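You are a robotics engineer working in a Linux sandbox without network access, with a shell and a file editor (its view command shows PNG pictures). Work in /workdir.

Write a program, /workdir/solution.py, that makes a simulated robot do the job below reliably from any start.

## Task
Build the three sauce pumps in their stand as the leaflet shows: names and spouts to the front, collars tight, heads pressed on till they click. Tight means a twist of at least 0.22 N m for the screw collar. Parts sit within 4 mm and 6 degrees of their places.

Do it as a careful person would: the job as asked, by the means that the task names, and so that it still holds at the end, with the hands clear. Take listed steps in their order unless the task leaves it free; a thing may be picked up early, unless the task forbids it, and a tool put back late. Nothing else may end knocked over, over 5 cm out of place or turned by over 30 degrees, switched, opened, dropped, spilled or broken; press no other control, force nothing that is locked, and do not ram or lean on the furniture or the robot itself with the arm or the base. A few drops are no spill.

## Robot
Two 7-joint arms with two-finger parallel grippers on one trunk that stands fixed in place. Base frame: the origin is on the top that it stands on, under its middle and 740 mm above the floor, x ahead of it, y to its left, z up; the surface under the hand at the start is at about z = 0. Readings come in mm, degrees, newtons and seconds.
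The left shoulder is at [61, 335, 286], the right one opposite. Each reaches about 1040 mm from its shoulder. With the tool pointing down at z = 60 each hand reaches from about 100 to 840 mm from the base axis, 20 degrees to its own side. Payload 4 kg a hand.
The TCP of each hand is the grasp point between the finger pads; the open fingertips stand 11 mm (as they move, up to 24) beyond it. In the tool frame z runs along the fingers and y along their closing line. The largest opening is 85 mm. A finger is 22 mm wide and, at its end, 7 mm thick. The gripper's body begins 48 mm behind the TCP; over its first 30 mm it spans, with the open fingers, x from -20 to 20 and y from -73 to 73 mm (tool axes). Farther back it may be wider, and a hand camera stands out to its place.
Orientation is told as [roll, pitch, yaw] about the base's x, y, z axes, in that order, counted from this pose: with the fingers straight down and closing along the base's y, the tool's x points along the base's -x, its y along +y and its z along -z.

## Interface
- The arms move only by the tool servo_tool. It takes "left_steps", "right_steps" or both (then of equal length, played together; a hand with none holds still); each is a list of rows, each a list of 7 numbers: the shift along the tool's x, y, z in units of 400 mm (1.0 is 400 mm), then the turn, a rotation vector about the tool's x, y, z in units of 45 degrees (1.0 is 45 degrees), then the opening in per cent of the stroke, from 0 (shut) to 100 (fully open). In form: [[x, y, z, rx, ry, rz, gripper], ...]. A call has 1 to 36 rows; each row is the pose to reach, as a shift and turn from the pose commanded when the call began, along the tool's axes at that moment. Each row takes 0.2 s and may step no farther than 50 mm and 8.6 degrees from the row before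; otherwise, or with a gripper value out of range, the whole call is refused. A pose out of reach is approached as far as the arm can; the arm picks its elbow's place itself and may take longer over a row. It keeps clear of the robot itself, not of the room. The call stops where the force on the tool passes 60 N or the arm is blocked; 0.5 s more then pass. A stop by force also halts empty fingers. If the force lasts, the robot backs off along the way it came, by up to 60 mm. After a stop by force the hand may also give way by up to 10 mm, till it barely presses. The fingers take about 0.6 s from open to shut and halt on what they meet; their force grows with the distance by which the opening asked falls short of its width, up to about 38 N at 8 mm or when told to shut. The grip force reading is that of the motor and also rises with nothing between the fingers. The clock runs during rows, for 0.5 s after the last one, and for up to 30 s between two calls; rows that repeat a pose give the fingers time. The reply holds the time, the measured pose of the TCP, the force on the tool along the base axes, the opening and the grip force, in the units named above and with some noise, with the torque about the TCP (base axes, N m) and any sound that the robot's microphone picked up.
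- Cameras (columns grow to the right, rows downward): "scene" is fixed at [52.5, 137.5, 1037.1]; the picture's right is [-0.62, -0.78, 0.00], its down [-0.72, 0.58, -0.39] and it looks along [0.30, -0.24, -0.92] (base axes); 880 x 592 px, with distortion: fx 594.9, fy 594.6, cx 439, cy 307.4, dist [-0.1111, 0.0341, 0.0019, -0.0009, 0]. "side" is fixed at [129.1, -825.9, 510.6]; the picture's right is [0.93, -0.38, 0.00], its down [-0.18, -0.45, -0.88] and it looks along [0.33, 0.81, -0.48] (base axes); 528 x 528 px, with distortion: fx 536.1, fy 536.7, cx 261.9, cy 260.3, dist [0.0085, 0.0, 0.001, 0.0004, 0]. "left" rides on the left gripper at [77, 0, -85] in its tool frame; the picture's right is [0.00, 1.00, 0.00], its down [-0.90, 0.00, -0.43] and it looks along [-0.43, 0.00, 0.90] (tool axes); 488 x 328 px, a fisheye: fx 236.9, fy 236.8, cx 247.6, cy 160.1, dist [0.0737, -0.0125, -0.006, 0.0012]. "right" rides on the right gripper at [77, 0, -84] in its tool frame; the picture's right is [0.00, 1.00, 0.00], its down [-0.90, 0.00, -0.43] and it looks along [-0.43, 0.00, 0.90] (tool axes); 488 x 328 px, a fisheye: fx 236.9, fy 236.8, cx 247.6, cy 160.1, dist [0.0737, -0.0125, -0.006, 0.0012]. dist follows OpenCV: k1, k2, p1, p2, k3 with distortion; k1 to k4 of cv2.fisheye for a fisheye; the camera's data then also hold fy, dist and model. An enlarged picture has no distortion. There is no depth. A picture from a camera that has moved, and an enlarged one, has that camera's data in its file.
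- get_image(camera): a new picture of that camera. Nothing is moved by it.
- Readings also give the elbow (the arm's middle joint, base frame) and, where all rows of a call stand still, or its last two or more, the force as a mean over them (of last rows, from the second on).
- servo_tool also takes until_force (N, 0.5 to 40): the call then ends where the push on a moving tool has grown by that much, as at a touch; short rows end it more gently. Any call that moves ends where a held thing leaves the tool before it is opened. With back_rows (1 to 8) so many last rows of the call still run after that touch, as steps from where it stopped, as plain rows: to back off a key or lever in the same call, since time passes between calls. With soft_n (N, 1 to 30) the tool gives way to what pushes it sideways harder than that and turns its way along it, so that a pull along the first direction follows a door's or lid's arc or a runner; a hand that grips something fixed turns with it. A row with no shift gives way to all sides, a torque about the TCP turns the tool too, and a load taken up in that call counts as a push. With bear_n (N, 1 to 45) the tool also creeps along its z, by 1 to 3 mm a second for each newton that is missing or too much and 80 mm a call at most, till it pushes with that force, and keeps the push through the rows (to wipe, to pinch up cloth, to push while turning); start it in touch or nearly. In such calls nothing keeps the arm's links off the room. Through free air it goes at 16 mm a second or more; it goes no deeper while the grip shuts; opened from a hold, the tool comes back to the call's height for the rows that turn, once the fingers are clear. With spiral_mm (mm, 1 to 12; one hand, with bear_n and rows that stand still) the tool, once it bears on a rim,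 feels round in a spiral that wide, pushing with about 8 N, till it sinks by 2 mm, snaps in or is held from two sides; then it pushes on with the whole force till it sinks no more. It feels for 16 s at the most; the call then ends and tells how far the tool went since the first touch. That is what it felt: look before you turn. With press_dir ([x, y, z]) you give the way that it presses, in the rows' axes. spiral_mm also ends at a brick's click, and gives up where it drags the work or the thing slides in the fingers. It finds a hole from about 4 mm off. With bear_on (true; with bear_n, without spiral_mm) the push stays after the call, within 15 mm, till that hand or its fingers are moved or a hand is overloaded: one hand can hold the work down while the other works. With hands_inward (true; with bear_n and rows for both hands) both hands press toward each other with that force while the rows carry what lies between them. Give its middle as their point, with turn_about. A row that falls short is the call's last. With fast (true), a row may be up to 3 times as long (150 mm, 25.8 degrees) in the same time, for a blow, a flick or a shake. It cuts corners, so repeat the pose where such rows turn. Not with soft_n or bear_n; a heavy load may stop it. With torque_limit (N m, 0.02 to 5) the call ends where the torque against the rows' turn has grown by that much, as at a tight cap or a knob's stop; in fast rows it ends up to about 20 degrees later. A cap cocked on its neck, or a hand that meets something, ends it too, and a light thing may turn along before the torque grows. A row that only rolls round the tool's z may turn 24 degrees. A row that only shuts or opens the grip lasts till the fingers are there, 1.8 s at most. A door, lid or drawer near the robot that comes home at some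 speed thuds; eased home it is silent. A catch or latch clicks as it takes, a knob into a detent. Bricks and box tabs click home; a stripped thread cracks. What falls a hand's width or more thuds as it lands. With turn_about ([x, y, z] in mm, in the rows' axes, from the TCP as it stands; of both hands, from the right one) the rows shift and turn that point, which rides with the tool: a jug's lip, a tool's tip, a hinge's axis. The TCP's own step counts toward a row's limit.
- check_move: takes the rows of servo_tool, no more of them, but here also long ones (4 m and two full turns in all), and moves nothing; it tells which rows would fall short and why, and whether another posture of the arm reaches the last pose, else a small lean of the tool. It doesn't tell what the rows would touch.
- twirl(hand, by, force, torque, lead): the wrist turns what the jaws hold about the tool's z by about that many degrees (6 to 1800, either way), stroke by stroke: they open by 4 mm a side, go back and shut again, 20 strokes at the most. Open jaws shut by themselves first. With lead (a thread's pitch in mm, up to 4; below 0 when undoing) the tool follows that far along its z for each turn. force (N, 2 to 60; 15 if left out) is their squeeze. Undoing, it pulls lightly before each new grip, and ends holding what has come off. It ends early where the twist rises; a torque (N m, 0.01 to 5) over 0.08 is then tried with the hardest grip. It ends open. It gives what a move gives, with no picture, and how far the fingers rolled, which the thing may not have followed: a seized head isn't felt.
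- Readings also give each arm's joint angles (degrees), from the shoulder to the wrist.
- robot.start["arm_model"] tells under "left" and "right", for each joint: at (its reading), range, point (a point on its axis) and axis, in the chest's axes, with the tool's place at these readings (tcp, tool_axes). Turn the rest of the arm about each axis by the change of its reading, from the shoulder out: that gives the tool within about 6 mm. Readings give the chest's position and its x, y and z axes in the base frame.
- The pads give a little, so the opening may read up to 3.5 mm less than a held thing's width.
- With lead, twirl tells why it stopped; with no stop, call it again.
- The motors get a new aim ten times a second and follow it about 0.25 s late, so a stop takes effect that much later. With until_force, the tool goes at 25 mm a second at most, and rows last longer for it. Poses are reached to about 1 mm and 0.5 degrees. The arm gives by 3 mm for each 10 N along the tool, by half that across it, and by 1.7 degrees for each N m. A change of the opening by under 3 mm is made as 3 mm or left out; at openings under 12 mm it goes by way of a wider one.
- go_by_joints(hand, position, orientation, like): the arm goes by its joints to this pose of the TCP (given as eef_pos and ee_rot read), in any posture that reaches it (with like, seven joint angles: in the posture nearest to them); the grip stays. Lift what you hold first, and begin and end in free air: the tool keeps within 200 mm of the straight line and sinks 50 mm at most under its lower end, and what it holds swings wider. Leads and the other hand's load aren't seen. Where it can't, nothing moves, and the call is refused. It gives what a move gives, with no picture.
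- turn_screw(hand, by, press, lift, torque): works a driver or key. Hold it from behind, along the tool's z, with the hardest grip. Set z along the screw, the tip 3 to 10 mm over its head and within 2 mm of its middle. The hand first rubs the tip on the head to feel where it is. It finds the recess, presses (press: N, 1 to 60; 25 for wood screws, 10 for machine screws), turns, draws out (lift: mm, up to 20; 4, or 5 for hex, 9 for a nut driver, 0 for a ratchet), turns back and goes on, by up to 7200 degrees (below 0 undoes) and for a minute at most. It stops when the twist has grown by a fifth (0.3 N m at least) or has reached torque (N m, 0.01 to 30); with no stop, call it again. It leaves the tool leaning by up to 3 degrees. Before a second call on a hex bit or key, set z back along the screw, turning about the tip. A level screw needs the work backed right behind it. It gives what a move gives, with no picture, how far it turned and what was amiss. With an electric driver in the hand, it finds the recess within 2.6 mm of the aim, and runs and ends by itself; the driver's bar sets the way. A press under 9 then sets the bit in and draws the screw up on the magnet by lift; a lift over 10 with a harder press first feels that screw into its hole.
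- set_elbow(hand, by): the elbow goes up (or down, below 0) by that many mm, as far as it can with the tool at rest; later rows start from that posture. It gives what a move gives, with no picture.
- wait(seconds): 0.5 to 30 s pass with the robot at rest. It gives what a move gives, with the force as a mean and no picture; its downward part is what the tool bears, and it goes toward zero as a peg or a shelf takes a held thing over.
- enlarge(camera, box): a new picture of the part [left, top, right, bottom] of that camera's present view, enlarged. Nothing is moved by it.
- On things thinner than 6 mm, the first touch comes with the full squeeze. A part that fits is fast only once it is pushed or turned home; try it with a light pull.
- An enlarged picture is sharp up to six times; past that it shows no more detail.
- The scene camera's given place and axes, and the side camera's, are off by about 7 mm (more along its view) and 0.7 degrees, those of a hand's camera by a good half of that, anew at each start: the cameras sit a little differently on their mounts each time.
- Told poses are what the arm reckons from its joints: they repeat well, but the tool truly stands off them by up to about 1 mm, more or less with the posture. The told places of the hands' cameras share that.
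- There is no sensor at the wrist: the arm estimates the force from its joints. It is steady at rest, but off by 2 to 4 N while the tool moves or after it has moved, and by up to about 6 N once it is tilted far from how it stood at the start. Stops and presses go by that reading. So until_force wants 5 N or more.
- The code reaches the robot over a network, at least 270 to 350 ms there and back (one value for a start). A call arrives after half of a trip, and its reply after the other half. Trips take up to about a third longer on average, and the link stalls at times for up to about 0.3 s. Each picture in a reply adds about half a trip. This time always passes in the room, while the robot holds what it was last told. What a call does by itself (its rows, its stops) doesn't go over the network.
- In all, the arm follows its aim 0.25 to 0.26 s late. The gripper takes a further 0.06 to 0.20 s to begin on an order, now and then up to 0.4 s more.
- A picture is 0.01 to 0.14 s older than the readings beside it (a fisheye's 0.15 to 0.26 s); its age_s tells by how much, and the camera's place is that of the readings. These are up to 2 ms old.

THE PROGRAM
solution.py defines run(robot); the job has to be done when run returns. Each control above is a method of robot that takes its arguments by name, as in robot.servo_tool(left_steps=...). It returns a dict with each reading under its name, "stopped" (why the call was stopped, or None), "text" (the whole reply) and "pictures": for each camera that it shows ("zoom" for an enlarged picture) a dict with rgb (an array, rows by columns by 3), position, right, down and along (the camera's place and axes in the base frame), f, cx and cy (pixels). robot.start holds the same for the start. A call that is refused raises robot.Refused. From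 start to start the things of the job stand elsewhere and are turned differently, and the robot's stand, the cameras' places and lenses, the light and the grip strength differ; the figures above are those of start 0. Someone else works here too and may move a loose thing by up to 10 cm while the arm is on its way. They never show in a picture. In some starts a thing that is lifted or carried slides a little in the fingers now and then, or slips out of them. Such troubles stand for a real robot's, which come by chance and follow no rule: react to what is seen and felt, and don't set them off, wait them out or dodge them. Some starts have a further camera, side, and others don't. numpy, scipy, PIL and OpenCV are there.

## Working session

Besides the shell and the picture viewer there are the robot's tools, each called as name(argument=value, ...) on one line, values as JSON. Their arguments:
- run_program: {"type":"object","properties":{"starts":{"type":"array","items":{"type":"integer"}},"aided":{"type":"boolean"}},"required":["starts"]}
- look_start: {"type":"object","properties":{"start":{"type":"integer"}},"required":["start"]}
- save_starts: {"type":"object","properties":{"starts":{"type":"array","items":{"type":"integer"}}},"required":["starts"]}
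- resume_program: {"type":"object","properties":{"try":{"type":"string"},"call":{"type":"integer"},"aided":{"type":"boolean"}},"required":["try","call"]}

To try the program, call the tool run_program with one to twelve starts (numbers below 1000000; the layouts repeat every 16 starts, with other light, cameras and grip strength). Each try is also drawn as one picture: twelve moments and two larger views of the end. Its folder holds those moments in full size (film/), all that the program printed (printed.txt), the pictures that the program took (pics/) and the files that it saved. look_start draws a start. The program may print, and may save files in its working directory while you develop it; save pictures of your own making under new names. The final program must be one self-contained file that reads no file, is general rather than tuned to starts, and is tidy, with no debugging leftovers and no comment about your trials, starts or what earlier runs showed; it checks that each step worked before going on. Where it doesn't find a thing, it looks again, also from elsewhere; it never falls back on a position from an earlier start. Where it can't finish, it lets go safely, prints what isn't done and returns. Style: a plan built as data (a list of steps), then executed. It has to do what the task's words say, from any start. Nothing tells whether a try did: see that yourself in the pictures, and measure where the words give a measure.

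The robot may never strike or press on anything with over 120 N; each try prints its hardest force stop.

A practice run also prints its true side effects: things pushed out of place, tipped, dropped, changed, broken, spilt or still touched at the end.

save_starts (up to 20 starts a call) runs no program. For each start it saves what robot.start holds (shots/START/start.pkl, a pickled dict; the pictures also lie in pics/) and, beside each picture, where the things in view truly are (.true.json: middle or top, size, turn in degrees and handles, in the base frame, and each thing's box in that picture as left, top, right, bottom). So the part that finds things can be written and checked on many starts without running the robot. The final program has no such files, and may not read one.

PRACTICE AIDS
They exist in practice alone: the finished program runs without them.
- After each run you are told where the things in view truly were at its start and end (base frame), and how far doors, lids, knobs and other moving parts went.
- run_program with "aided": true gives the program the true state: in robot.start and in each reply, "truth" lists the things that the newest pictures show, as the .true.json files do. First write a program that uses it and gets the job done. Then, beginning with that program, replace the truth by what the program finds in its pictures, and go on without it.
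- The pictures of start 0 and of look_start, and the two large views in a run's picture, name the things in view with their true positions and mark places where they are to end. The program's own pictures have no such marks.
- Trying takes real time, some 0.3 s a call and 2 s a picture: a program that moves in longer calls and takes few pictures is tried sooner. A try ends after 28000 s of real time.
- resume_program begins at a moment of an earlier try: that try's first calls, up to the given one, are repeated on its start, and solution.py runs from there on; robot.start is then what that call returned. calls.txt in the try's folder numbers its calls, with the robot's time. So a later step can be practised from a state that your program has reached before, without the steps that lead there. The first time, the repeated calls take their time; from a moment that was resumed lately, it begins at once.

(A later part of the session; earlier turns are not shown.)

```bash
cd /workdir; sed -n 312,320p dev/src/h_job.py; cat dev/src/f_arm.py; cat dev/src/g_hold.py
```

```text
    # Picking up

    def ways(self, part, goals, *makeshifts):
        """The ways to carry a part to one of some goals, the best first."""
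        room, ways = self.room(part), []
        for arm, hold in itertools.product(self.arms, (HOLDS[part.kind], *makeshifts)):
            idle = norm((arm.pose - self.stand.pose)[:2, 3]) / 100
            for cost, opening, grasp, goal in transfers(arm.side, part, hold, goals, room):
                again = sum(other is arm and np.trace((part.pose @ grasp)[:3, :3].T @ tool[:3, :3]) > 2.6


# ---------------------------------------------------------------------------------- arms

STROKE, SLIDE, CRUISE = 85.0, 16.0, 130.0
TRAVEL_STEP, CARRYING_STEP = 48.0, 26.0


class Setback(Exception):
    """An attempt has failed; the step may be tried again."""


class Blocked(Setback):
    """An arm did not get to a pose."""


class Arm:
    """One arm with its gripper and its camera. grasp is the tool's pose in its load's frame."""

    def __init__(self, robot, side):
        self.robot, self.side, self.readings = robot, side, robot.start
        self.opening = STROKE
        self.lens = robot.start["pictures"][side]
        camera = np.eye(4)
        camera[:3] = np.array([self.lens[key] for key in ("right", "down", "along", "position")]).T
        self.camera, self.mount = inv(self.pose) @ camera, np.eye(4)
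        self.load, self.grasp = None, None

    def reading(self, name):
        return np.array(self.readings[f"{self.side}_{name}"], float)

    @property
    def pose(self):
        return frame(*self.reading("eef_pos"), *self.reading("ee_rot")[::-1]) @ DOWN

    @property
    def width(self):
        return float(self.reading("width"))

    @property
    def heard_click(self):
        return any(sound in self.readings["text"] for sound in ("snap", "click"))

    @property
    def body(self):
        """Points on the hand and on what it holds, in the tool frame."""
        points = [cloud_of(gripper(round(self.width)), 12)]
        if self.load is None:
            return np.vstack([*points, cloud_of(gripper(round(self.opening)), 12)])
        return np.vstack([*points, moved(inv(self.grasp), cloud_of(self.load.solids, 12))])

    def distance(self, goal):
        """How far the tool is from a pose, with a degree counted as a millimetre."""
        return norm(motion_of(inv(goal) @ self.pose))

    def call(self, control, **arguments):
        """Uses a control of the robot; returns why it stopped early, if it did."""
        try:
            self.readings = getattr(self.robot, control)(**arguments)
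        except self.robot.Refused as refusal:
            raise Setback(f"{control} was refused: {refusal}") from None
        if self.load is not None:
            self.load.pose = self.pose @ inv(self.grasp)
            if self.width < 1.2 or "left the tool" in (self.readings["stopped"] or ""):
                self.load.score, self.load = 0, None
                raise Setback("it slipped from the fingers")
        return self.readings["stopped"]

    def follow(self, poses, **options):
        base, stopped = self.pose, None
        while poses and not stopped:
            motions = list(itertools.takewhile(lambda motion: norm(motion[3:]) < 160,
                                               (motion_of(inv(base) @ pose) for pose in poses[:36])))
            rows = [[*(motion[:3] / 400).tolist(), *(motion[3:] / 45).tolist(),
                     float(100 * self.opening / STROKE)] for motion in motions]
            stopped = self.call("servo_tool", **{f"{self.side}_steps": rows}, **options)
            base, poses = poses[len(rows) - 1], poses[len(rows):]
            if poses and self.distance(base) > 25:
                return stopped or "out of reach"
        return stopped

    def line(self, goal, step=30.0, **options):
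        return self.follow(between(self.pose, goal, step), **options)

    def shift(self, offset):
        return self.line(frame(*offset) @ self.pose)

    def open(self, opening):
        self.opening = float(np.clip(opening, 0, STROKE))
        return self.follow([self.pose])

    def travel(self, goal, room):
        far, laden = norm((goal - self.pose)[:2, 3]) > 100, self.load is not None
        poses = route(self.side, self.pose, goal, room, self.body, SLIDE * (far and laden), CRUISE * (far and not laden),
                      CARRYING_STEP if laden else TRAVEL_STEP)
        if poses is None:
            raise Blocked(f"the {self.side} arm finds no clear way")
        stopped = self.follow(poses)
        if not stopped and 3 < self.distance(goal) < 25:
            stopped = self.line(goal)
        if stopped or self.distance(goal) > 8:
            self.straighten()
            raise Blocked(f"the {self.side} arm stopped on its way: {stopped or 'out of reach'}")
        if abs(self.reading("joint angles")[2]) > 35 and abs(posture(self.side, goal)[0, 6]) < 140:
            self.call("set_elbow", hand=self.side, by=300)

    def straighten(self):
        """Rises clear of the table and, if the arm is twisted, takes its usual posture."""
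        self.shift([0, 0, max(340 - self.pose[2, 3], 0)])
        usual = JOINT_SIGNS[self.side] * posture(self.side, self.pose)[0]
        if np.abs(self.reading("joint angles") - usual)[:4].max() > 55:
            bearing, radius = polar(self.side, self.pose)[:2]
            self.shift(frame(yaw=bearing)[:3, 0] * (370 - radius))
            goal = around(self.side, bearing, 370, 340)
            self.call("go_by_joints", hand=self.side, position=goal[:3, 3].tolist(),
                      orientation=[0.0, 0.0, float(yaw_of(goal @ DOWN))],
                      like=(JOINT_SIGNS[self.side] * posture(self.side, goal)[0]).tolist())

    def align(self, goal, height):
        """Comes down toward this height over a goal in short moves, each mending the last one's error."""
        for extra in (9, 6, 4, 2, 0):
            if self.line(raised(goal, height + extra), 5, until_force=8):
                return
            if extra < 9 and norm((self.pose - goal)[:2, 3]) < 0.45:
                return

    def lower(self, goal, beyond=0.0):
        """Comes down on a goal till it touches something; returns the height that is left."""
        self.line(raised(goal, -beyond), 3, until_force=7)
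        return (self.pose - goal)[2, 3]

    def feel_round(self):
        """Bears down lightly and feels round for the hole under the load."""
        self.follow([self.pose] * 2, bear_n=10, spiral_mm=4, press_dir=(-self.pose[2, :3]).tolist())

    def press(self, goal, force):
        """Pushes straight down to a goal and a little more, with at most this force, then eases off.

        Returns the height that is left, and whether a click was heard.
        """
        start, rest = self.pose, self.reading("contact_force")
        ordered, clicked, firm = np.zeros(3), False, 0
        while firm < 3 and -ordered[2] < 60:
            push, error = self.reading("contact_force") - rest, (goal - self.pose)[:3, 3]
            if push[2] > force or error[2] > 3:
                break
            offset = np.r_[np.clip(0.6 * error[:2] + 0.25 * push[:2], -2, 2), -2.5]
            ordered += offset
            stopped = self.shift(offset)
            clicked |= self.heard_click
            firm += (self.pose - goal)[2, 3] < 1.5
            if stopped:
                return (self.pose - goal)[2, 3], clicked
        left = (self.pose - goal)[2, 3]
        self.line(frame(*((self.pose - start)[:3, 3] - ordered)) @ self.pose, 8)
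        return left, clicked or self.heard_click

    def picture(self, box):
        picture = self.robot.enlarge(camera=self.side, box=[int(v) for v in box])["pictures"]["zoom"]
        return View(picture, self.mount, self.pose, self.width)

    def look(self, points, margin=12):
        """An enlarged picture round some points of the room."""
        local = moved(inv(self.pose @ self.camera @ self.mount), points)
        angle = np.arctan2(norm(local[:, :2], axis=1), local[:, 2])[:, None]
        bent = angle * np.polyval([*self.lens["dist"][::-1], 1], np.minimum(angle, 1.3) ** 2)
        size = np.array(self.lens["rgb"].shape[1::-1])
        pixels = np.clip(unit(local[:, :2]) * bent * self.lens["f"] + [self.lens["cx"], self.lens["cy"]], 0, size)
        side = np.clip(np.ptp(pixels, axis=0).max() + 2 * margin, 80, size.min())
        corner = np.clip((pixels.min(0) + pixels.max(0) - side) / 2, 0, size - side)
        return self.picture([*corner, *(corner + side)])


# -------------------------------------------------------------------------------- grasps

def both_ways(*angles):
    return tuple(dict.fromkeys(sign * angle for angle in angles for sign in (1, -1)))


ALL_ROUND = tuple(range(0, 360, 15))
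LEANS = both_ways(0, 12, 24, 36, 45, 57, 78, 90, 123, 135)


@dataclass(frozen=True)
class Hold:
    """How a kind of part is gripped and set in.

    It is gripped at one of its points, at one of its turns, leans and rolls, with the fingertips no lower than
    lowest over its foot. Its foot ends at the height seat in the stand. Counted from there, it
    meets its hole's rim at entry, may halt at perch till it is made fast, is felt into its hole
    if it stops above snag, and may be let go below loose. It comes down run_up in front of its
    place. A shift in the fingers counts as seen if it exceeds blur.
    """
    height: float
    width: float
    points: tuple
    lowest: float
    turns: tuple
    seat: float
    entry: float
    perch: float = 0.0
    snag: float = 3.5
    loose: float = 3.5
    run_up: float = 0.0
    blur: float = 2.5
    leans: tuple = LEANS
    rolls: tuple = (0,)


HOLDS = {
    "crock": Hold(78, 56, ((0, 0, 50),), 34, (0, 90, 180, 270), seat=POCKET_FLOOR, entry=18),
    "barrel": Hold(90, 19.4, ((0, 0, 84),), 72.5, ALL_ROUND, seat=18, entry=68),
    "collar": Hold(17, 47, ((0, 0, 9),), 2.5, ALL_ROUND, seat=75.5, entry=19, perch=4.4, snag=8, loose=8),
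    "plunger": Hold(50, 12, ((0, 0, 36),), 24.5, ALL_ROUND, seat=88, entry=20, perch=17.5, snag=19, loose=19),
    "head": Hold(21, 26, ((0, 0, 10), (5, 0, 10), (-5, 0, 10)), 3, (0, 180, -15, 15, 165, 195, -30, 30, 150, 210),
                 seat=130, entry=8, perch=7.3, snag=10.8, loose=10.8),
    "pan": Hold(18, 3, tuple(itertools.product((18.4, -18.4), (44, -44, 38, -38, 50, -50), (13,))), 8.7, (90, 270),
                seat=RECESS_FLOOR, entry=10, snag=1.5, loose=9, run_up=25, blur=12),
}


def makeshift(kind, width, points, leans, **others):
    """A hold that only serves to lay a fallen part down more handily."""
    return kind, replace(HOLDS[kind], width=width, points=points, lowest=-99, leans=both_ways(*leans), **others)


MAKESHIFTS = (makeshift("barrel", 22, ((0, 0, 47),), (78, 90, 112, 135)),
              makeshift("barrel", 8, ((0, 0, 12),), (45, 57, 68, 78, 90, 112)),
              makeshift("plunger", 12, ((0, 0, 10), (0, 0, 22)), (57, 78, 90, 102, 123)),
              makeshift("head", 7.5, ((26, 0, 13.8), (40, 0, 13.6)), (0,), turns=(0, 180), rolls=(0, 90, -90, 180)))


def grasps_of(part, hold):
    """Tool poses in the part's frame, each as deep as the part and the table allow, with a cost."""
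    for point, turn, lean, roll in itertools.product(hold.points, hold.turns, hold.leans, hold.rolls):
        centred = frame(*point, turn, lean, roll) @ DOWN
        tool = part.pose @ centred
        floors = [(tool, 2.2), (centred, hold.lowest)][:1 + (abs(lean) <= 90)]
        depth = min((pose[2, 3] - floor - 11 * abs(pose[2, 0])) / max(-pose[2, 2], 0.1) for pose, floor in floors)
        if depth > -6 and tool[2, 2] < -0.5 and abs(tool[2, 1]) < 0.5:
            yield (centred @ frame(z=min(depth, 16) - fingertip(hold.width)),
                   (180 - lean_of(tool)) / 2 + 60 * abs(tool[2, 1]) + 2 * min(norm(point[:2]), 5))


def strain(side, tool, body, room, rise=0.0):
    """How awkward a tool pose is, for the arm and among the things; infinite if it can't be taken."""
    spare = ease(side, [tool, raised(tool, rise)]).min()
    if spare < 2:
        return np.inf
    points = moved(tool, body)
    gap, roll = room.gap(points), abs(posture(side, tool)[0, 6])
    return 60 / spare + 40 / gap + room.risk(points) / 4 + max(roll - 125, 0) / 3 if gap else np.inf


def transfers(side, part, hold, goals, room):
    """The ways to carry a part to one of some goals, as (cost, opening, grasp, goal)."""
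    known = {}
    wide, narrow = ((hold.width + extra, np.vstack([cloud_of(gripper(round(hold.width + e)), 10) for e in (0, extra)]))
                    for extra in (18, 9))
    for grasp, cost in grasps_of(part, hold):
        taking, opening = min((strain(side, part.pose @ grasp, hand, room, 70) + 3 * rank, opening)
                              for rank, (opening, hand) in enumerate((wide, narrow)))
        for goal in goals if taking < np.inf else ():
            tool = goal @ grasp
            key = (np.round(tool, 1) + 0).tobytes()
            if key not in known and tool[2, 2] < -0.5:
                known[key] = (strain(side, tool, narrow[1], room, hold.entry + 40)
                              + abs(posture(side, tool)[0, 6]) / 60)
            if known.get(key, np.inf) < np.inf:
                yield cost + taking + known[key], opening, grasp, goal


def alike(kind, pose):
    """The poses in which a part looks the same as in this one."""
    period = 360 if kind == "crock" else SYMMETRY[kind] or 15
    return [pose @ frame(yaw=yaw) for yaw in range(0, 360, period)]
```

```bash
cd /workdir; cat dev/src/e_room.py dev/src/d_kin.py; cat dev/log.py dev/x3.py
```

```text
# --------------------------------------------------------------------------- free space

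class Room:
    """A map of how high things stand. Ground beyond the kit may hold things of unknown shape."""

    CELL, CORNER, SIZE = 2.0, np.array([-300.0, -1200.0]), (700, 1150)
    MARGINS = (1, 2, 4, 8, 14)
    STRANGE_HEIGHT, LEAFLET_HEIGHT, LEAFLET_DEPTH, WALL_DEPTH = 180.0, 275.0, 140.0, 188.0
    ROBOT = (rod(72, 0, 400, place=(60, 330)), rod(72, 0, 400, place=(60, -330)), Solid(90, 75, 0, 400, 45))

    def __init__(self, parts, worktop):
        ground = np.stack(np.indices(self.SIZE), -1) * self.CELL + self.CORNER
        height, robot = np.zeros((2, *self.SIZE), np.float32)
        for part in parts:
            points = part.cloud(1.4)
            np.maximum.at(height, self.cells(points), points[:, 2])
        robot[self.cells(cloud_of(self.ROBOT, 5))] = self.ROBOT[0].z1
        robot = cv2.morphologyEx(robot, cv2.MORPH_CLOSE, np.ones((5, 5)))
        self.from_robot = self.distance_to(robot > 0) - self.distance_to(robot == 0)
        leaflet = next((part.pose for part in parts if part.kind == "leaflet"), None)
        if leaflet is None:
            height = np.maximum(height, self.LEAFLET_HEIGHT)
            self.depth = self.beyond = np.zeros(self.SIZE, np.float32)
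        else:
            self.depth = (leaflet[:2, 3] - ground) @ leaflet[:2, 0]
            height[self.depth > self.WALL_DEPTH] = 2000
            inside = np.zeros(self.SIZE, np.uint8)
            kit = np.vstack([worktop, *(part.cloud(100) for part in parts)])
            cv2.fillConvexPoly(inside, cv2.convexHull(np.int32(np.c_[self.cells(kit)][:, ::-1])), 1)
            self.beyond = self.distance_to(inside)
        self.strange = np.where(self.depth > 0, self.LEAFLET_HEIGHT, self.STRANGE_HEIGHT)
        discs = (cv2.getStructuringElement(cv2.MORPH_ELLIPSE, (m | 1, m | 1)) for m in self.MARGINS)
        self.heights = [cv2.dilate(height, disc) for disc in discs]

    def distance_to(self, cells):
        return cv2.distanceTransform(np.uint8(cells == 0), cv2.DIST_L2, 3) * self.CELL

    def space(self, spots):
        """How far spots on the table are from the nearest thing, and from unknown ground."""
        return self.distance_to((self.heights[0] > 0) | (self.beyond > 40) | (self.from_robot < 0))[self.cells(spots)]

    def cells(self, points):
        index = np.clip(np.rint((points[..., :2] - self.CORNER) / self.CELL), 0, np.subtract(self.SIZE, 1))
        return index[..., 0].astype(int), index[..., 1].astype(int)

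    def gap(self, points):
        """The widest of the margins that all points keep from known things; 0 if they touch."""
        cells = self.cells(points)
        return max([m for m, height in zip(self.MARGINS, self.heights)
                    if (points[..., 2] > height[cells] + 1.5).all() and self.from_robot[cells].min() > 0], default=0)

    def fall(self, points):
        """How far the points can sink together till one of them rests on something."""
        return (points[..., 2] - self.heights[0][self.cells(points)]).min(axis=-1)

    def risk(self, points):
        """How far the points reach out over unknown ground, toward the wall or toward the robot."""
        cells = self.cells(points)
        return max((self.beyond[cells] * (points[..., 2] < self.strange[cells])).max(),
                   2 * (self.depth[cells].max() - self.LEAFLET_DEPTH), 2 * (35 - self.from_robot[cells].min()))

    def lift(self, points):
        """How far the points have to be raised to pass well over everything."""
        cells = self.cells(points)
        floor = np.maximum(self.heights[-1][cells], (self.beyond[cells] > 60) * self.strange[cells])
        return (floor + 14 - points[..., 2]).max(axis=-1)


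def paths(side, start, goal):
    """Some ways over the table from one tool pose to another, the plainest first."""
    ends = polar(side, start), polar(side, goal)
    span = np.abs(ends[1] - ends[0])
    count = 2 * int(max(np.hypot(span[1], np.radians(span[0]) * max(ends[0][1], ends[1][1])) / 42,
                        np.hypot(abs((ends[1] - ends[0])[[0, 5]] @ [1, -1]), norm(span[3:5])) / 8) + 1)
    share = np.linspace(0, 1, count + 1)
    midway = np.minimum(1, 4 * np.minimum(share, 1 - share))
    arc = ends[0] + np.outer(share, ends[1] - ends[0])
    chord, tucked, bowed = arc.copy(), arc.copy(), arc.copy()
    x, y = (start[:2, 3] + np.outer(share, (goal - start)[:2, 3]) - SHOULDER[side][:2]).T
    for values, ahead in ((chord, x), (bowed, x + midway * (290 - x))):
        values[:, 0], values[:, 1] = np.degrees(np.arctan2(y, ahead)), np.hypot(ahead, y)
    tucked[:, 1] += midway * (360 - arc[:, 1])
    for turning in (share, np.clip(2 * share - 0.5, 0, 1), np.minimum(2 * share, 1), np.maximum(2 * share - 1, 0)):
        for values in (chord, arc, tucked, bowed):
            values[:, 3:] = ends[0][3:] + np.outer(turning, (ends[1] - ends[0])[3:])
            yield np.array([from_polar(side, row) for row in values])


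def route(side, start, goal, room, body, extra, lowest, step):
    """Tool poses from start to goal: up, over as low as is clear, and down. None if there is no way."""
    options = []
    for detour, poses in enumerate(paths(side, start, goal)):
        points = np.array([moved(pose, body) for pose in poses])
        need = np.maximum(poses[:, 2, 3] + room.lift(points) + extra, lowest)
        apart = np.abs(np.subtract.outer(*[np.arange(len(poses))] * 2))
        need = np.r_[start[2, 3], (need - 30 * np.maximum(apart - 1, 0)).max(1), goal[2, 3]]
        poses[:, 2, 3] = np.minimum(np.maximum.accumulate(need), np.maximum.accumulate(need[::-1])[::-1])[1:-1]
        spare, aloof = ease(side, poses).min(), room.from_robot[room.cells(points)].min(axis=1)
        if spare > min(0, ease(side, start)[0]) - 3 and aloof.min() > min(8, aloof[0], aloof[-1]) - 4:
            steep, squeeze = max(UPPER_ARM_LEAN - posture(side, poses)[:, 1].min(), 0), max(35 - aloof.min(), 0)
            options.append((poses[:, 2, 3].max() + 12 * detour + 3 * squeeze + 5 * steep - 3 * min(spare, 10),
                            detour, poses))
    if not options:
        return None
    corners = [start, *min(options)[2][::2], goal]
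    return [pose for a, b in zip(corners, corners[1:]) if norm(motion_of(inv(a) @ b)) > 0.5
            for pose in between(a, b, step, 8.4)]


# ---------------------------------------------------------------------------- kinematics

SHOULDER = {"left": np.array([60.0, 330.0, 285.8]), "right": np.array([60.0, -330.0, 285.8])}
JOINT_SIGNS = {"left": np.array([-1, 1, 1, 1, 1, 1, 1]), "right": np.array([1, 1, -1, 1, -1, 1, -1])}
UPPER_ARM, FOREARM, HAND = 420.8, 314.4, 309.5
UPPER_ARM_LEAN = 12.0  # an upper arm that stands steeper than this tends to twist in long moves
JOINT_RANGE = np.array([[-150, 150], [-40, 110], [-90, 90], [14, 142], [-120, 120], [12, 113],
                        [-166, 166]])


def posture(side, poses):
    """Joint angles that reach tool poses with the elbow straight above the arm's line."""
    poses = np.reshape(poses, (-1, 4, 4))
    wrist = poses[:, :3, 3] - HAND * poses[:, :3, 2] - SHOULDER[side]
    reach = norm(wrist, axis=1)
    swing = np.arctan2(wrist[:, 1], wrist[:, 0])
    bend = np.arccos(np.clip((reach ** 2 - UPPER_ARM ** 2 - FOREARM ** 2)
                             / (2 * UPPER_ARM * FOREARM), -1, 1))
    lift = np.arccos(wrist[:, 2] / reach) - np.arctan2(FOREARM * np.sin(bend),
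                                                       UPPER_ARM + FOREARM * np.cos(bend))
    forearm = Rotation.from_euler("ZY", np.c_[swing, lift + bend]).as_matrix()
    hand = forearm.transpose(0, 2, 1) @ poses[:, :3, :3]
    return np.degrees(np.c_[swing, lift, 0 * lift, bend, np.arctan2(hand[:, 1, 2], hand[:, 0, 2]),
                            np.arccos(np.clip(hand[:, 2, 2], -1, 1)),
                            np.arctan2(-hand[:, 2, 1], hand[:, 2, 0])])


def ease(side, poses):
    """For each tool pose, how many degrees the tightest joint has to spare."""
    joints = posture(side, poses)
    return np.minimum(joints - JOINT_RANGE[:, 0], JOINT_RANGE[:, 1] - joints).min(axis=1)


def around(side, bearing, radius, height, turn=90):
    """A tool pose that points down, in polar coordinates about a shoulder."""
    return frame(*SHOULDER[side][:2], yaw=bearing) @ frame(radius, 0, height, turn) @ DOWN


def polar(side, pose):
    """A tool pose as bearing, radius, height, lean (two numbers) and unwrapped wrist roll."""
    x, y = pose[:2, 3] - SHOULDER[side][:2]
    bearing = np.degrees(np.arctan2(y, x))
    local = frame(yaw=-bearing) @ pose
    lean = unit(np.cross([0, 0, -1], local[:3, 2])) * (180 - lean_of(local))
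    roll = -yaw_of(twist([0, 0, 0, *-lean]) @ local @ DOWN) + 180
    wrist = posture(side, pose)[0, 6]
    return np.array([bearing, np.hypot(x, y), pose[2, 3], *lean[:2], wrist + wrap(roll - wrist)])


def from_polar(side, values):
    bearing, radius, height, lean_x, lean_y, roll = values
    return (frame(*SHOULDER[side][:2], yaw=bearing) @ twist([radius, 0, height, lean_x, lean_y, 0])
            @ frame(yaw=180 - roll) @ DOWN)


def between(start, goal, step=40.0, turn=7.5):
    """Poses along the straight line to a goal, without the start."""
    motion = motion_of(inv(start) @ goal)
    count = int(max(1, np.ceil(norm(motion[:3]) / step), np.ceil(norm(motion[3:]) / turn)))
    return [start @ twist(motion * (i + 1) / count) for i in range(count)]


# ---- DEV LOGGING
import pickle, time, builtins, traceback
LOG=open('log.txt','w'); T0=time.time()
def log(*a): builtins.print(*a,file=LOG,flush=True)
def print(*a): builtins.print(*a); log('!!',*a)
np.set_printoptions(precision=1,suppress=True,linewidth=200)
TRUTH=[[]]; OUT=[]; STACK=[]; NC=[0]
KN={'pump stand':'stand','pump barrel':'barrel','pump plunger':'plunger','screw collar':'collar','pump head':'head','drip pan':'pan'}
def tr(part):
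    c=[t for t in TRUTH[0] or [] if KN.get(t['name'],'crock')==part.kind]
    if not c: return ''
    mid=moved(part.pose,np.array({'head':[24,0,10.5]}.get(part.kind,[0,0,part.cloud(100)[:,2].max()*0+max(s.z1 for s in part.solids)/2])))
    t=min(c,key=lambda t:norm(np.array(t['centre'])-mid))
    return ' | true-est %s dyaw %.0f tilt %s z %s'%(np.array(t['centre'])-mid,wrap(t['yaw']-90-yaw_of(part.pose)),t['tilt'],t['foot_top_z'])
def pp(p): return '%s %s yaw %.1f lean %.1f sc %.2f'%(p.name,p.pose[:3,3],yaw_of(p.pose),lean_of(p.pose),p.score)+tr(p)
_call=Arm.call
def call(s,control,**k):
    NC[0]+=1
    r=_call(s,control,**k); rows=k.get(s.side+'_steps')
    log('   #%d'%NC[0],s.side[0],'/'.join(STACK[-2:]),control[:5],len(rows) if rows else '',{a:b for a,b in k.items() if 'steps' not in a and a!='hand'} or '','t %.0f'%s.readings['t'],s.reading('eef_pos'),s.reading('ee_rot'),'F',s.reading('contact_force'),'w',s.width,'q',s.reading('joint angles').round().astype(int),(r or '')[:150])
    ex=[l for l in s.readings['text'].split('\n') if not l.startswith(('left_','right_','t:','chest','truth','stopped in')) and 'joints allow' not in l and not l.endswith('as the arm can: row 1')]
    if ex: log('        ',str(ex)[:400])
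    return r
Arm.call=call
def picture(s,box):
    NC[0]+=1
    r=s.robot.enlarge(camera=s.side,box=[int(v) for v in box]); p=r['pictures']['zoom']; TRUTH[0]=r.get('truth')
    q=dict(p); q['rgb']=cv2.imencode('.jpg',p['rgb'],[1,97,cv2.IMWRITE_JPEG_SAMPLING_FACTOR,cv2.IMWRITE_JPEG_SAMPLING_FACTOR_444])[1]
    OUT.append(dict(n=NC[0],tag='/'.join(STACK),side=s.side,pic=q,tool=s.pose,width=s.width,truth=r.get('truth'),mount=s.mount.copy(),kit=[(p.kind,p.name,p.pose.copy()) for p in JOB[0].kit]))
    log('   #%d'%NC[0],'picture',len(OUT)-1,'f %.0f'%p['f'])
    return View(p,s.mount,s.pose,s.width)
Arm.picture=picture
JOB=[None]
_si=Setback.__init__
def si(s,*a): _si(s,*a); log('  setback',*a)
Setback.__init__=si
def wrapm(cls,name,after=None):
    f=getattr(cls,name)
    def g(s,*a,**k):
        STACK.append(name)
        if cls is not Arm: JOB[0]=s
        try: r=f(s,*a,**k)
        finally: STACK.pop()
        if after: after(s,r,*a)
        return r
    setattr(cls,name,g)
def a_survey(s,r):
    TRUTH[0]=s.arms[0].robot.start.get('truth')
    for a in s.arms: log('mount',a.side,motion_of(a.mount).round(2).tolist())
    for p in s.kit: log('kit',pp(p))
wrapm(Bench,'survey',a_survey)
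wrapm(Bench,'refit',lambda s,r,p,v,*a:log('  refit',STACK[-1],len(v),r,pp(p)))
wrapm(Bench,'seek',lambda s,r,p,*a:log('  seek',pp(p)))
wrapm(Bench,'find_name',lambda s,r,p:log('  named',r,pp(p)))
_let=lettering
def lettering(*a):
    r=_let(*a); log('  strokes %.3f'%r); return r
wrapm(Job,'handy_way',lambda s,r,p,g:log('  way',r.arm.side,'cost %.0f lean %.0f turn %.0f'%(r.cost,180-lean_of(r.grasp),yaw_of(r.grasp@DOWN))))
wrapm(Job,'check',lambda s,r,st:log('  misfit',np.array(s.misfit(st))))
for n in ('orbit','scan','peek','overview','park'): wrapm(Bench,n)
for n in ('pick','set_in','put_down','screw','push'): wrapm(Job,n)
wrapm(Job,'mend_grasp',lambda s,r,a,*k:log('  inhand',r,pp(a.load)))
for n in ('align','straighten'): wrapm(Arm,n)
for n in ('lower','press'): wrapm(Arm,n,lambda s,r,*a:log('  ->',r))
_perf=Job.persist
def perf(s,title,*a):
    log('==== STEP',title,'real %.0f'%(time.time()-T0)); return _perf(s,title,*a)
Job.persist=perf
_run=_first=run
def run(robot):
    try: _run(robot)
    except Exception: print(traceback.format_exc())
    import resource; log('end real %.0f cpu %.0f mem %d'%(time.time()-T0,time.process_time(),resource.getrusage(0).ru_maxrss//1024))
    pickle.dump(dict(views=OUT,truth=robot.start.get('truth')),open('data.pkl','wb'))
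DROPPED=set(); RNG=np.random.default_rng(); NOW=[None]; FAILED=set()
WANT={'mustard barrel','chili collar','mustard plunger','steak head','chili head'}
_follow=Arm.follow
def follow(s,poses,**o):
    if s.load is not None and STACK[-2:]==['set_in','peek'] and len(poses)>6 and NOW[0] in WANT-DROPPED:
        DROPPED.add(NOW[0]); k=int(RNG.integers(2,len(poses)//2+1)); part=s.load
        _follow(s,poses[:k]); s.opening=s.width+4; s.load=None
        _follow(s,poses[k:k+3]); part.pose=s.pose@inv(s.grasp); part.score=0
        raise Setback('TEST DROP from %s'%part.pose[:3,3])
    return _follow(s,poses,**o)
Arm.follow=follow
_p2=Job.persist
def p2(s,title,*a):
    NOW[0]=str(title); pump=getattr(title,'pump','')
    if pump in FAILED and title.kind!='head': return True
    if pump in FAILED: return True
    if not _p2(s,title,*a): print('FAILED',title); FAILED.add(pump)
    return True
Job.persist=p2
```

```bash
cd /workdir; ls runs/021_start91 runs/021_start91/film; grep -n -E "STEP|!!|seek|way " runs/021_start91/log.txt | grep -v "#" | cut -c1-200 | head -120
```

```text
runs/021_start91:
calls.txt
data.pkl
film
film.png
log.txt
pics
printed.txt
solution.py

runs/021_start91/film:
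00_0s.png
01_78s.png
02_154s.png
03_283s.png
04_458s.png
05_644s.png
06_999s.png
07_1342s.png
08_1705s.png
09_2210s.png
10_2601s.png
11_3052s.png
99:==== STEP steak crock real 587
113:  way right cost 41 lean 12 turn 90
146:==== STEP chili crock real 690
169:  way left cost 15 lean 0 turn -90
201:==== STEP mustard crock real 791
221:  way left cost 12 lean 0 turn -90
236:!! mustard crock: it slipped from the fingers
248:  seek mustard [471.2 166.1   0. ] yaw 83.4 lean 0.0 sc 0.69 | true-est [-0.2 -0.1  0. ] dyaw -90 tilt 0 z [0.0, 78.0]
267:  way right cost 18 lean 0 turn -90
301:==== STEP steak barrel real 1049
302:  way left cost 21 lean 0 turn -150
339:==== STEP chili barrel real 1161
340:  way right cost 16 lean 0 turn 75
372:==== STEP mustard barrel real 1251
373:  way right cost 18 lean 0 turn -60
390:!! mustard barrel: TEST DROP from [ 539.3 -284.2   29.6]
402:  seek barrel [ 585.3 -340.7    3.3] yaw -34.6 lean 78.2 sc 0.59 | true-est [ 0.1 -0.2  0.5] dyaw 178 tilt 78 z [-21.0, 47.0]
404:!! mustard barrel: no hand can take it as it lies
415:  seek barrel [ 585.1 -340.7    2.9] yaw 21.5 lean 77.5 sc 0.55 | true-est [ 0.4 -0.1  0.4] dyaw 122 tilt 78 z [-21.0, 47.0]
416:  way right cost 70 lean 57 turn 135
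434:!! mustard barrel: the crock is not where it was
455:  way right cost 10 lean 0 turn 15
460:!! mustard barrel: it is not where it was
473:  seek barrel [254.2 -35.8   4.1] yaw -133.8 lean 77.5 sc 0.56 | true-est [-0.8  0.8 -0.9] dyaw 90 tilt 78 z [-21.0, 47.0]
474:  way right cost 63 lean 57 turn -120
496:!! mustard barrel: the crock is not where it was
520:  way right cost 10 lean 0 turn 105
553:==== STEP steak collar real 2058
554:  way right cost 28 lean 0 turn 135
590:==== STEP chili collar real 2222
591:  way right cost 30 lean 12 turn 105
607:!! chili collar: TEST DROP from [428.4 127.9 131.3]
620:  seek collar [455.1 149.1   0. ] yaw 0.0 lean 0.0 sc 0.76 | true-est [-1.1  0.9  0.5] dyaw -80 tilt 0 z [0.0, 17.0]
621:  way left cost 20 lean 0 turn -105
660:==== STEP mustard collar real 2567
661:  way right cost 32 lean 0 turn 150
700:==== STEP steak plunger real 2765
701:  way right cost 12 lean 0 turn 180
762:==== STEP chili plunger real 2903
763:  way right cost 11 lean 0 turn 165
821:==== STEP mustard plunger real 3059
822:  way right cost 17 lean 0 turn 180
837:!! mustard plunger: TEST DROP from [ 370.3 -217.9   48.2]
849:  seek plunger [ 278.3 -198.1    6. ] yaw -168.4 lean 90.0 sc 0.45 | true-est [50.3 -9.3 -0. ] dyaw -156 tilt 90 z [-1.0, 13.0]
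851:!! mustard plunger: no hand can take it as it lies
896:!! mustard plunger: it is nowhere to be seen
939:!! mustard plunger: it is nowhere to be seen
981:  seek plunger [486.6 436.6   6. ] yaw -0.0 lean 90.0 sc 0.40 | true-est [ -71.6 -374.3  108. ] dyaw 137 tilt 0 z [88.0, 139.0]
988:!! mustard plunger: it is not where it was
999:  seek plunger [497.8 594.9   6. ] yaw -0.0 lean 90.0 sc 0.36 | true-est [ -82.8 -532.4  108. ] dyaw 137 tilt 0 z [88.0, 139.0]
1007:!! mustard plunger: it is not where it was
1017:  seek plunger [599.7 733.6   6. ] yaw 90.0 lean 90.0 sc 0.41 | true-est [-159.7 -696.6  108. ] dyaw 47 tilt 0 z [88.0, 139.0]
1023:!! mustard plunger: it is not where it was
1034:  seek plunger [676.4 574.9   6. ] yaw 2.9 lean 90.0 sc 0.48 | true-est [-261.4 -513.9  108. ] dyaw 134 tilt 0 z [88.0, 139.0]
1036:!! mustard plunger: no hand can take it as it lies
1037:!! FAILED mustard plunger
1038:==== STEP steak head real 4340
1039:  way left cost 20 lean 0 turn -15
1055:!! steak head: TEST DROP from [349.3 -51.1  64.3]
1067:  seek head [ 344.4 -103.3   21. ] yaw -173.6 lean 176.5 sc 0.43 | true-est [-1.2 -0.1  5.9] dyaw 1 tilt 15 z [-5.0, 35.0]
1109:  seek head [472.3 368.    0. ] yaw -6.9 lean 0.0 sc 0.52 | true-est [-0.2 -0.2  6.5] dyaw -3 tilt 11 z [0.0, 35.0]
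1110:  way left cost 21 lean 0 turn -30
1118:!! steak head: it lies otherwise than it seemed
1119:  way left cost 32 lean 12 turn -150
1131:!! steak head: the fingers did not close on it
1132:  way left cost 41 lean 12 turn -30
1148:!! steak head: the fingers did not close on it
1149:  way left cost 52 lean 45 turn -165
1163:!! steak head: the fingers did not close on it
1164:  way left cost 56 lean 24 turn 165
1222:==== STEP chili head real 4787
1223:  way left cost 23 lean 0 turn -165
1239:!! chili head: TEST DROP from [ 514.  -160.7  134.6]
1251:  seek head [ 490.3 -155.7   13. ] yaw -82.5 lean 90.0 sc 0.50 | true-est [-233.8  -21.1    1.8] dyaw -87 tilt 0 z [0.0, 21.0]
1294:  seek head [458.8 397.9  -0. ] yaw -60.2 lean 1.5 sc 0.58 | true-est [ -54.7 -314.8  131.1] dyaw -120 tilt 0 z [130.0, 152.0]
1295:  way left cost 24 lean 0 turn -30
1308:!! chili head: the fingers did not close on it
1309:  way left cost 25 lean 12 turn -165
1321:!! chili head: the fingers did not close on it
1322:  way left cost 26 lean 0 turn 15
1336:!! chili head: the fingers did not close on it
1337:  way right cost 39 lean 24 turn 150
1356:!! chili head: the fingers did not close on it
1357:  way left cost 41 lean 12 turn 165
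1375:!! chili head: the fingers did not close on it
1376:  way left cost 42 lean 24 turn 150
1391:!! chili head: the fingers did not close on it
1392:  way left cost 48 lean 36 turn 15
1409:!! chili head: the fingers did not close on it
1410:!! FAILED chili head
1411:==== STEP drip pan real 5119
1412:  way left cost 43 lean 0 turn 90
1429:!! drip pan: it slipped from the fingers
1440:  seek pan [250.6 -12.1   0. ] yaw 13.7 lean 0.0 sc 0.61 | true-est [-1.6  0.1  0. ] dyaw -179 tilt 0 z [0.0, 18.0]
1441:  way right cost 34 lean 0 turn -90
1482:!! All three pumps are built.
```

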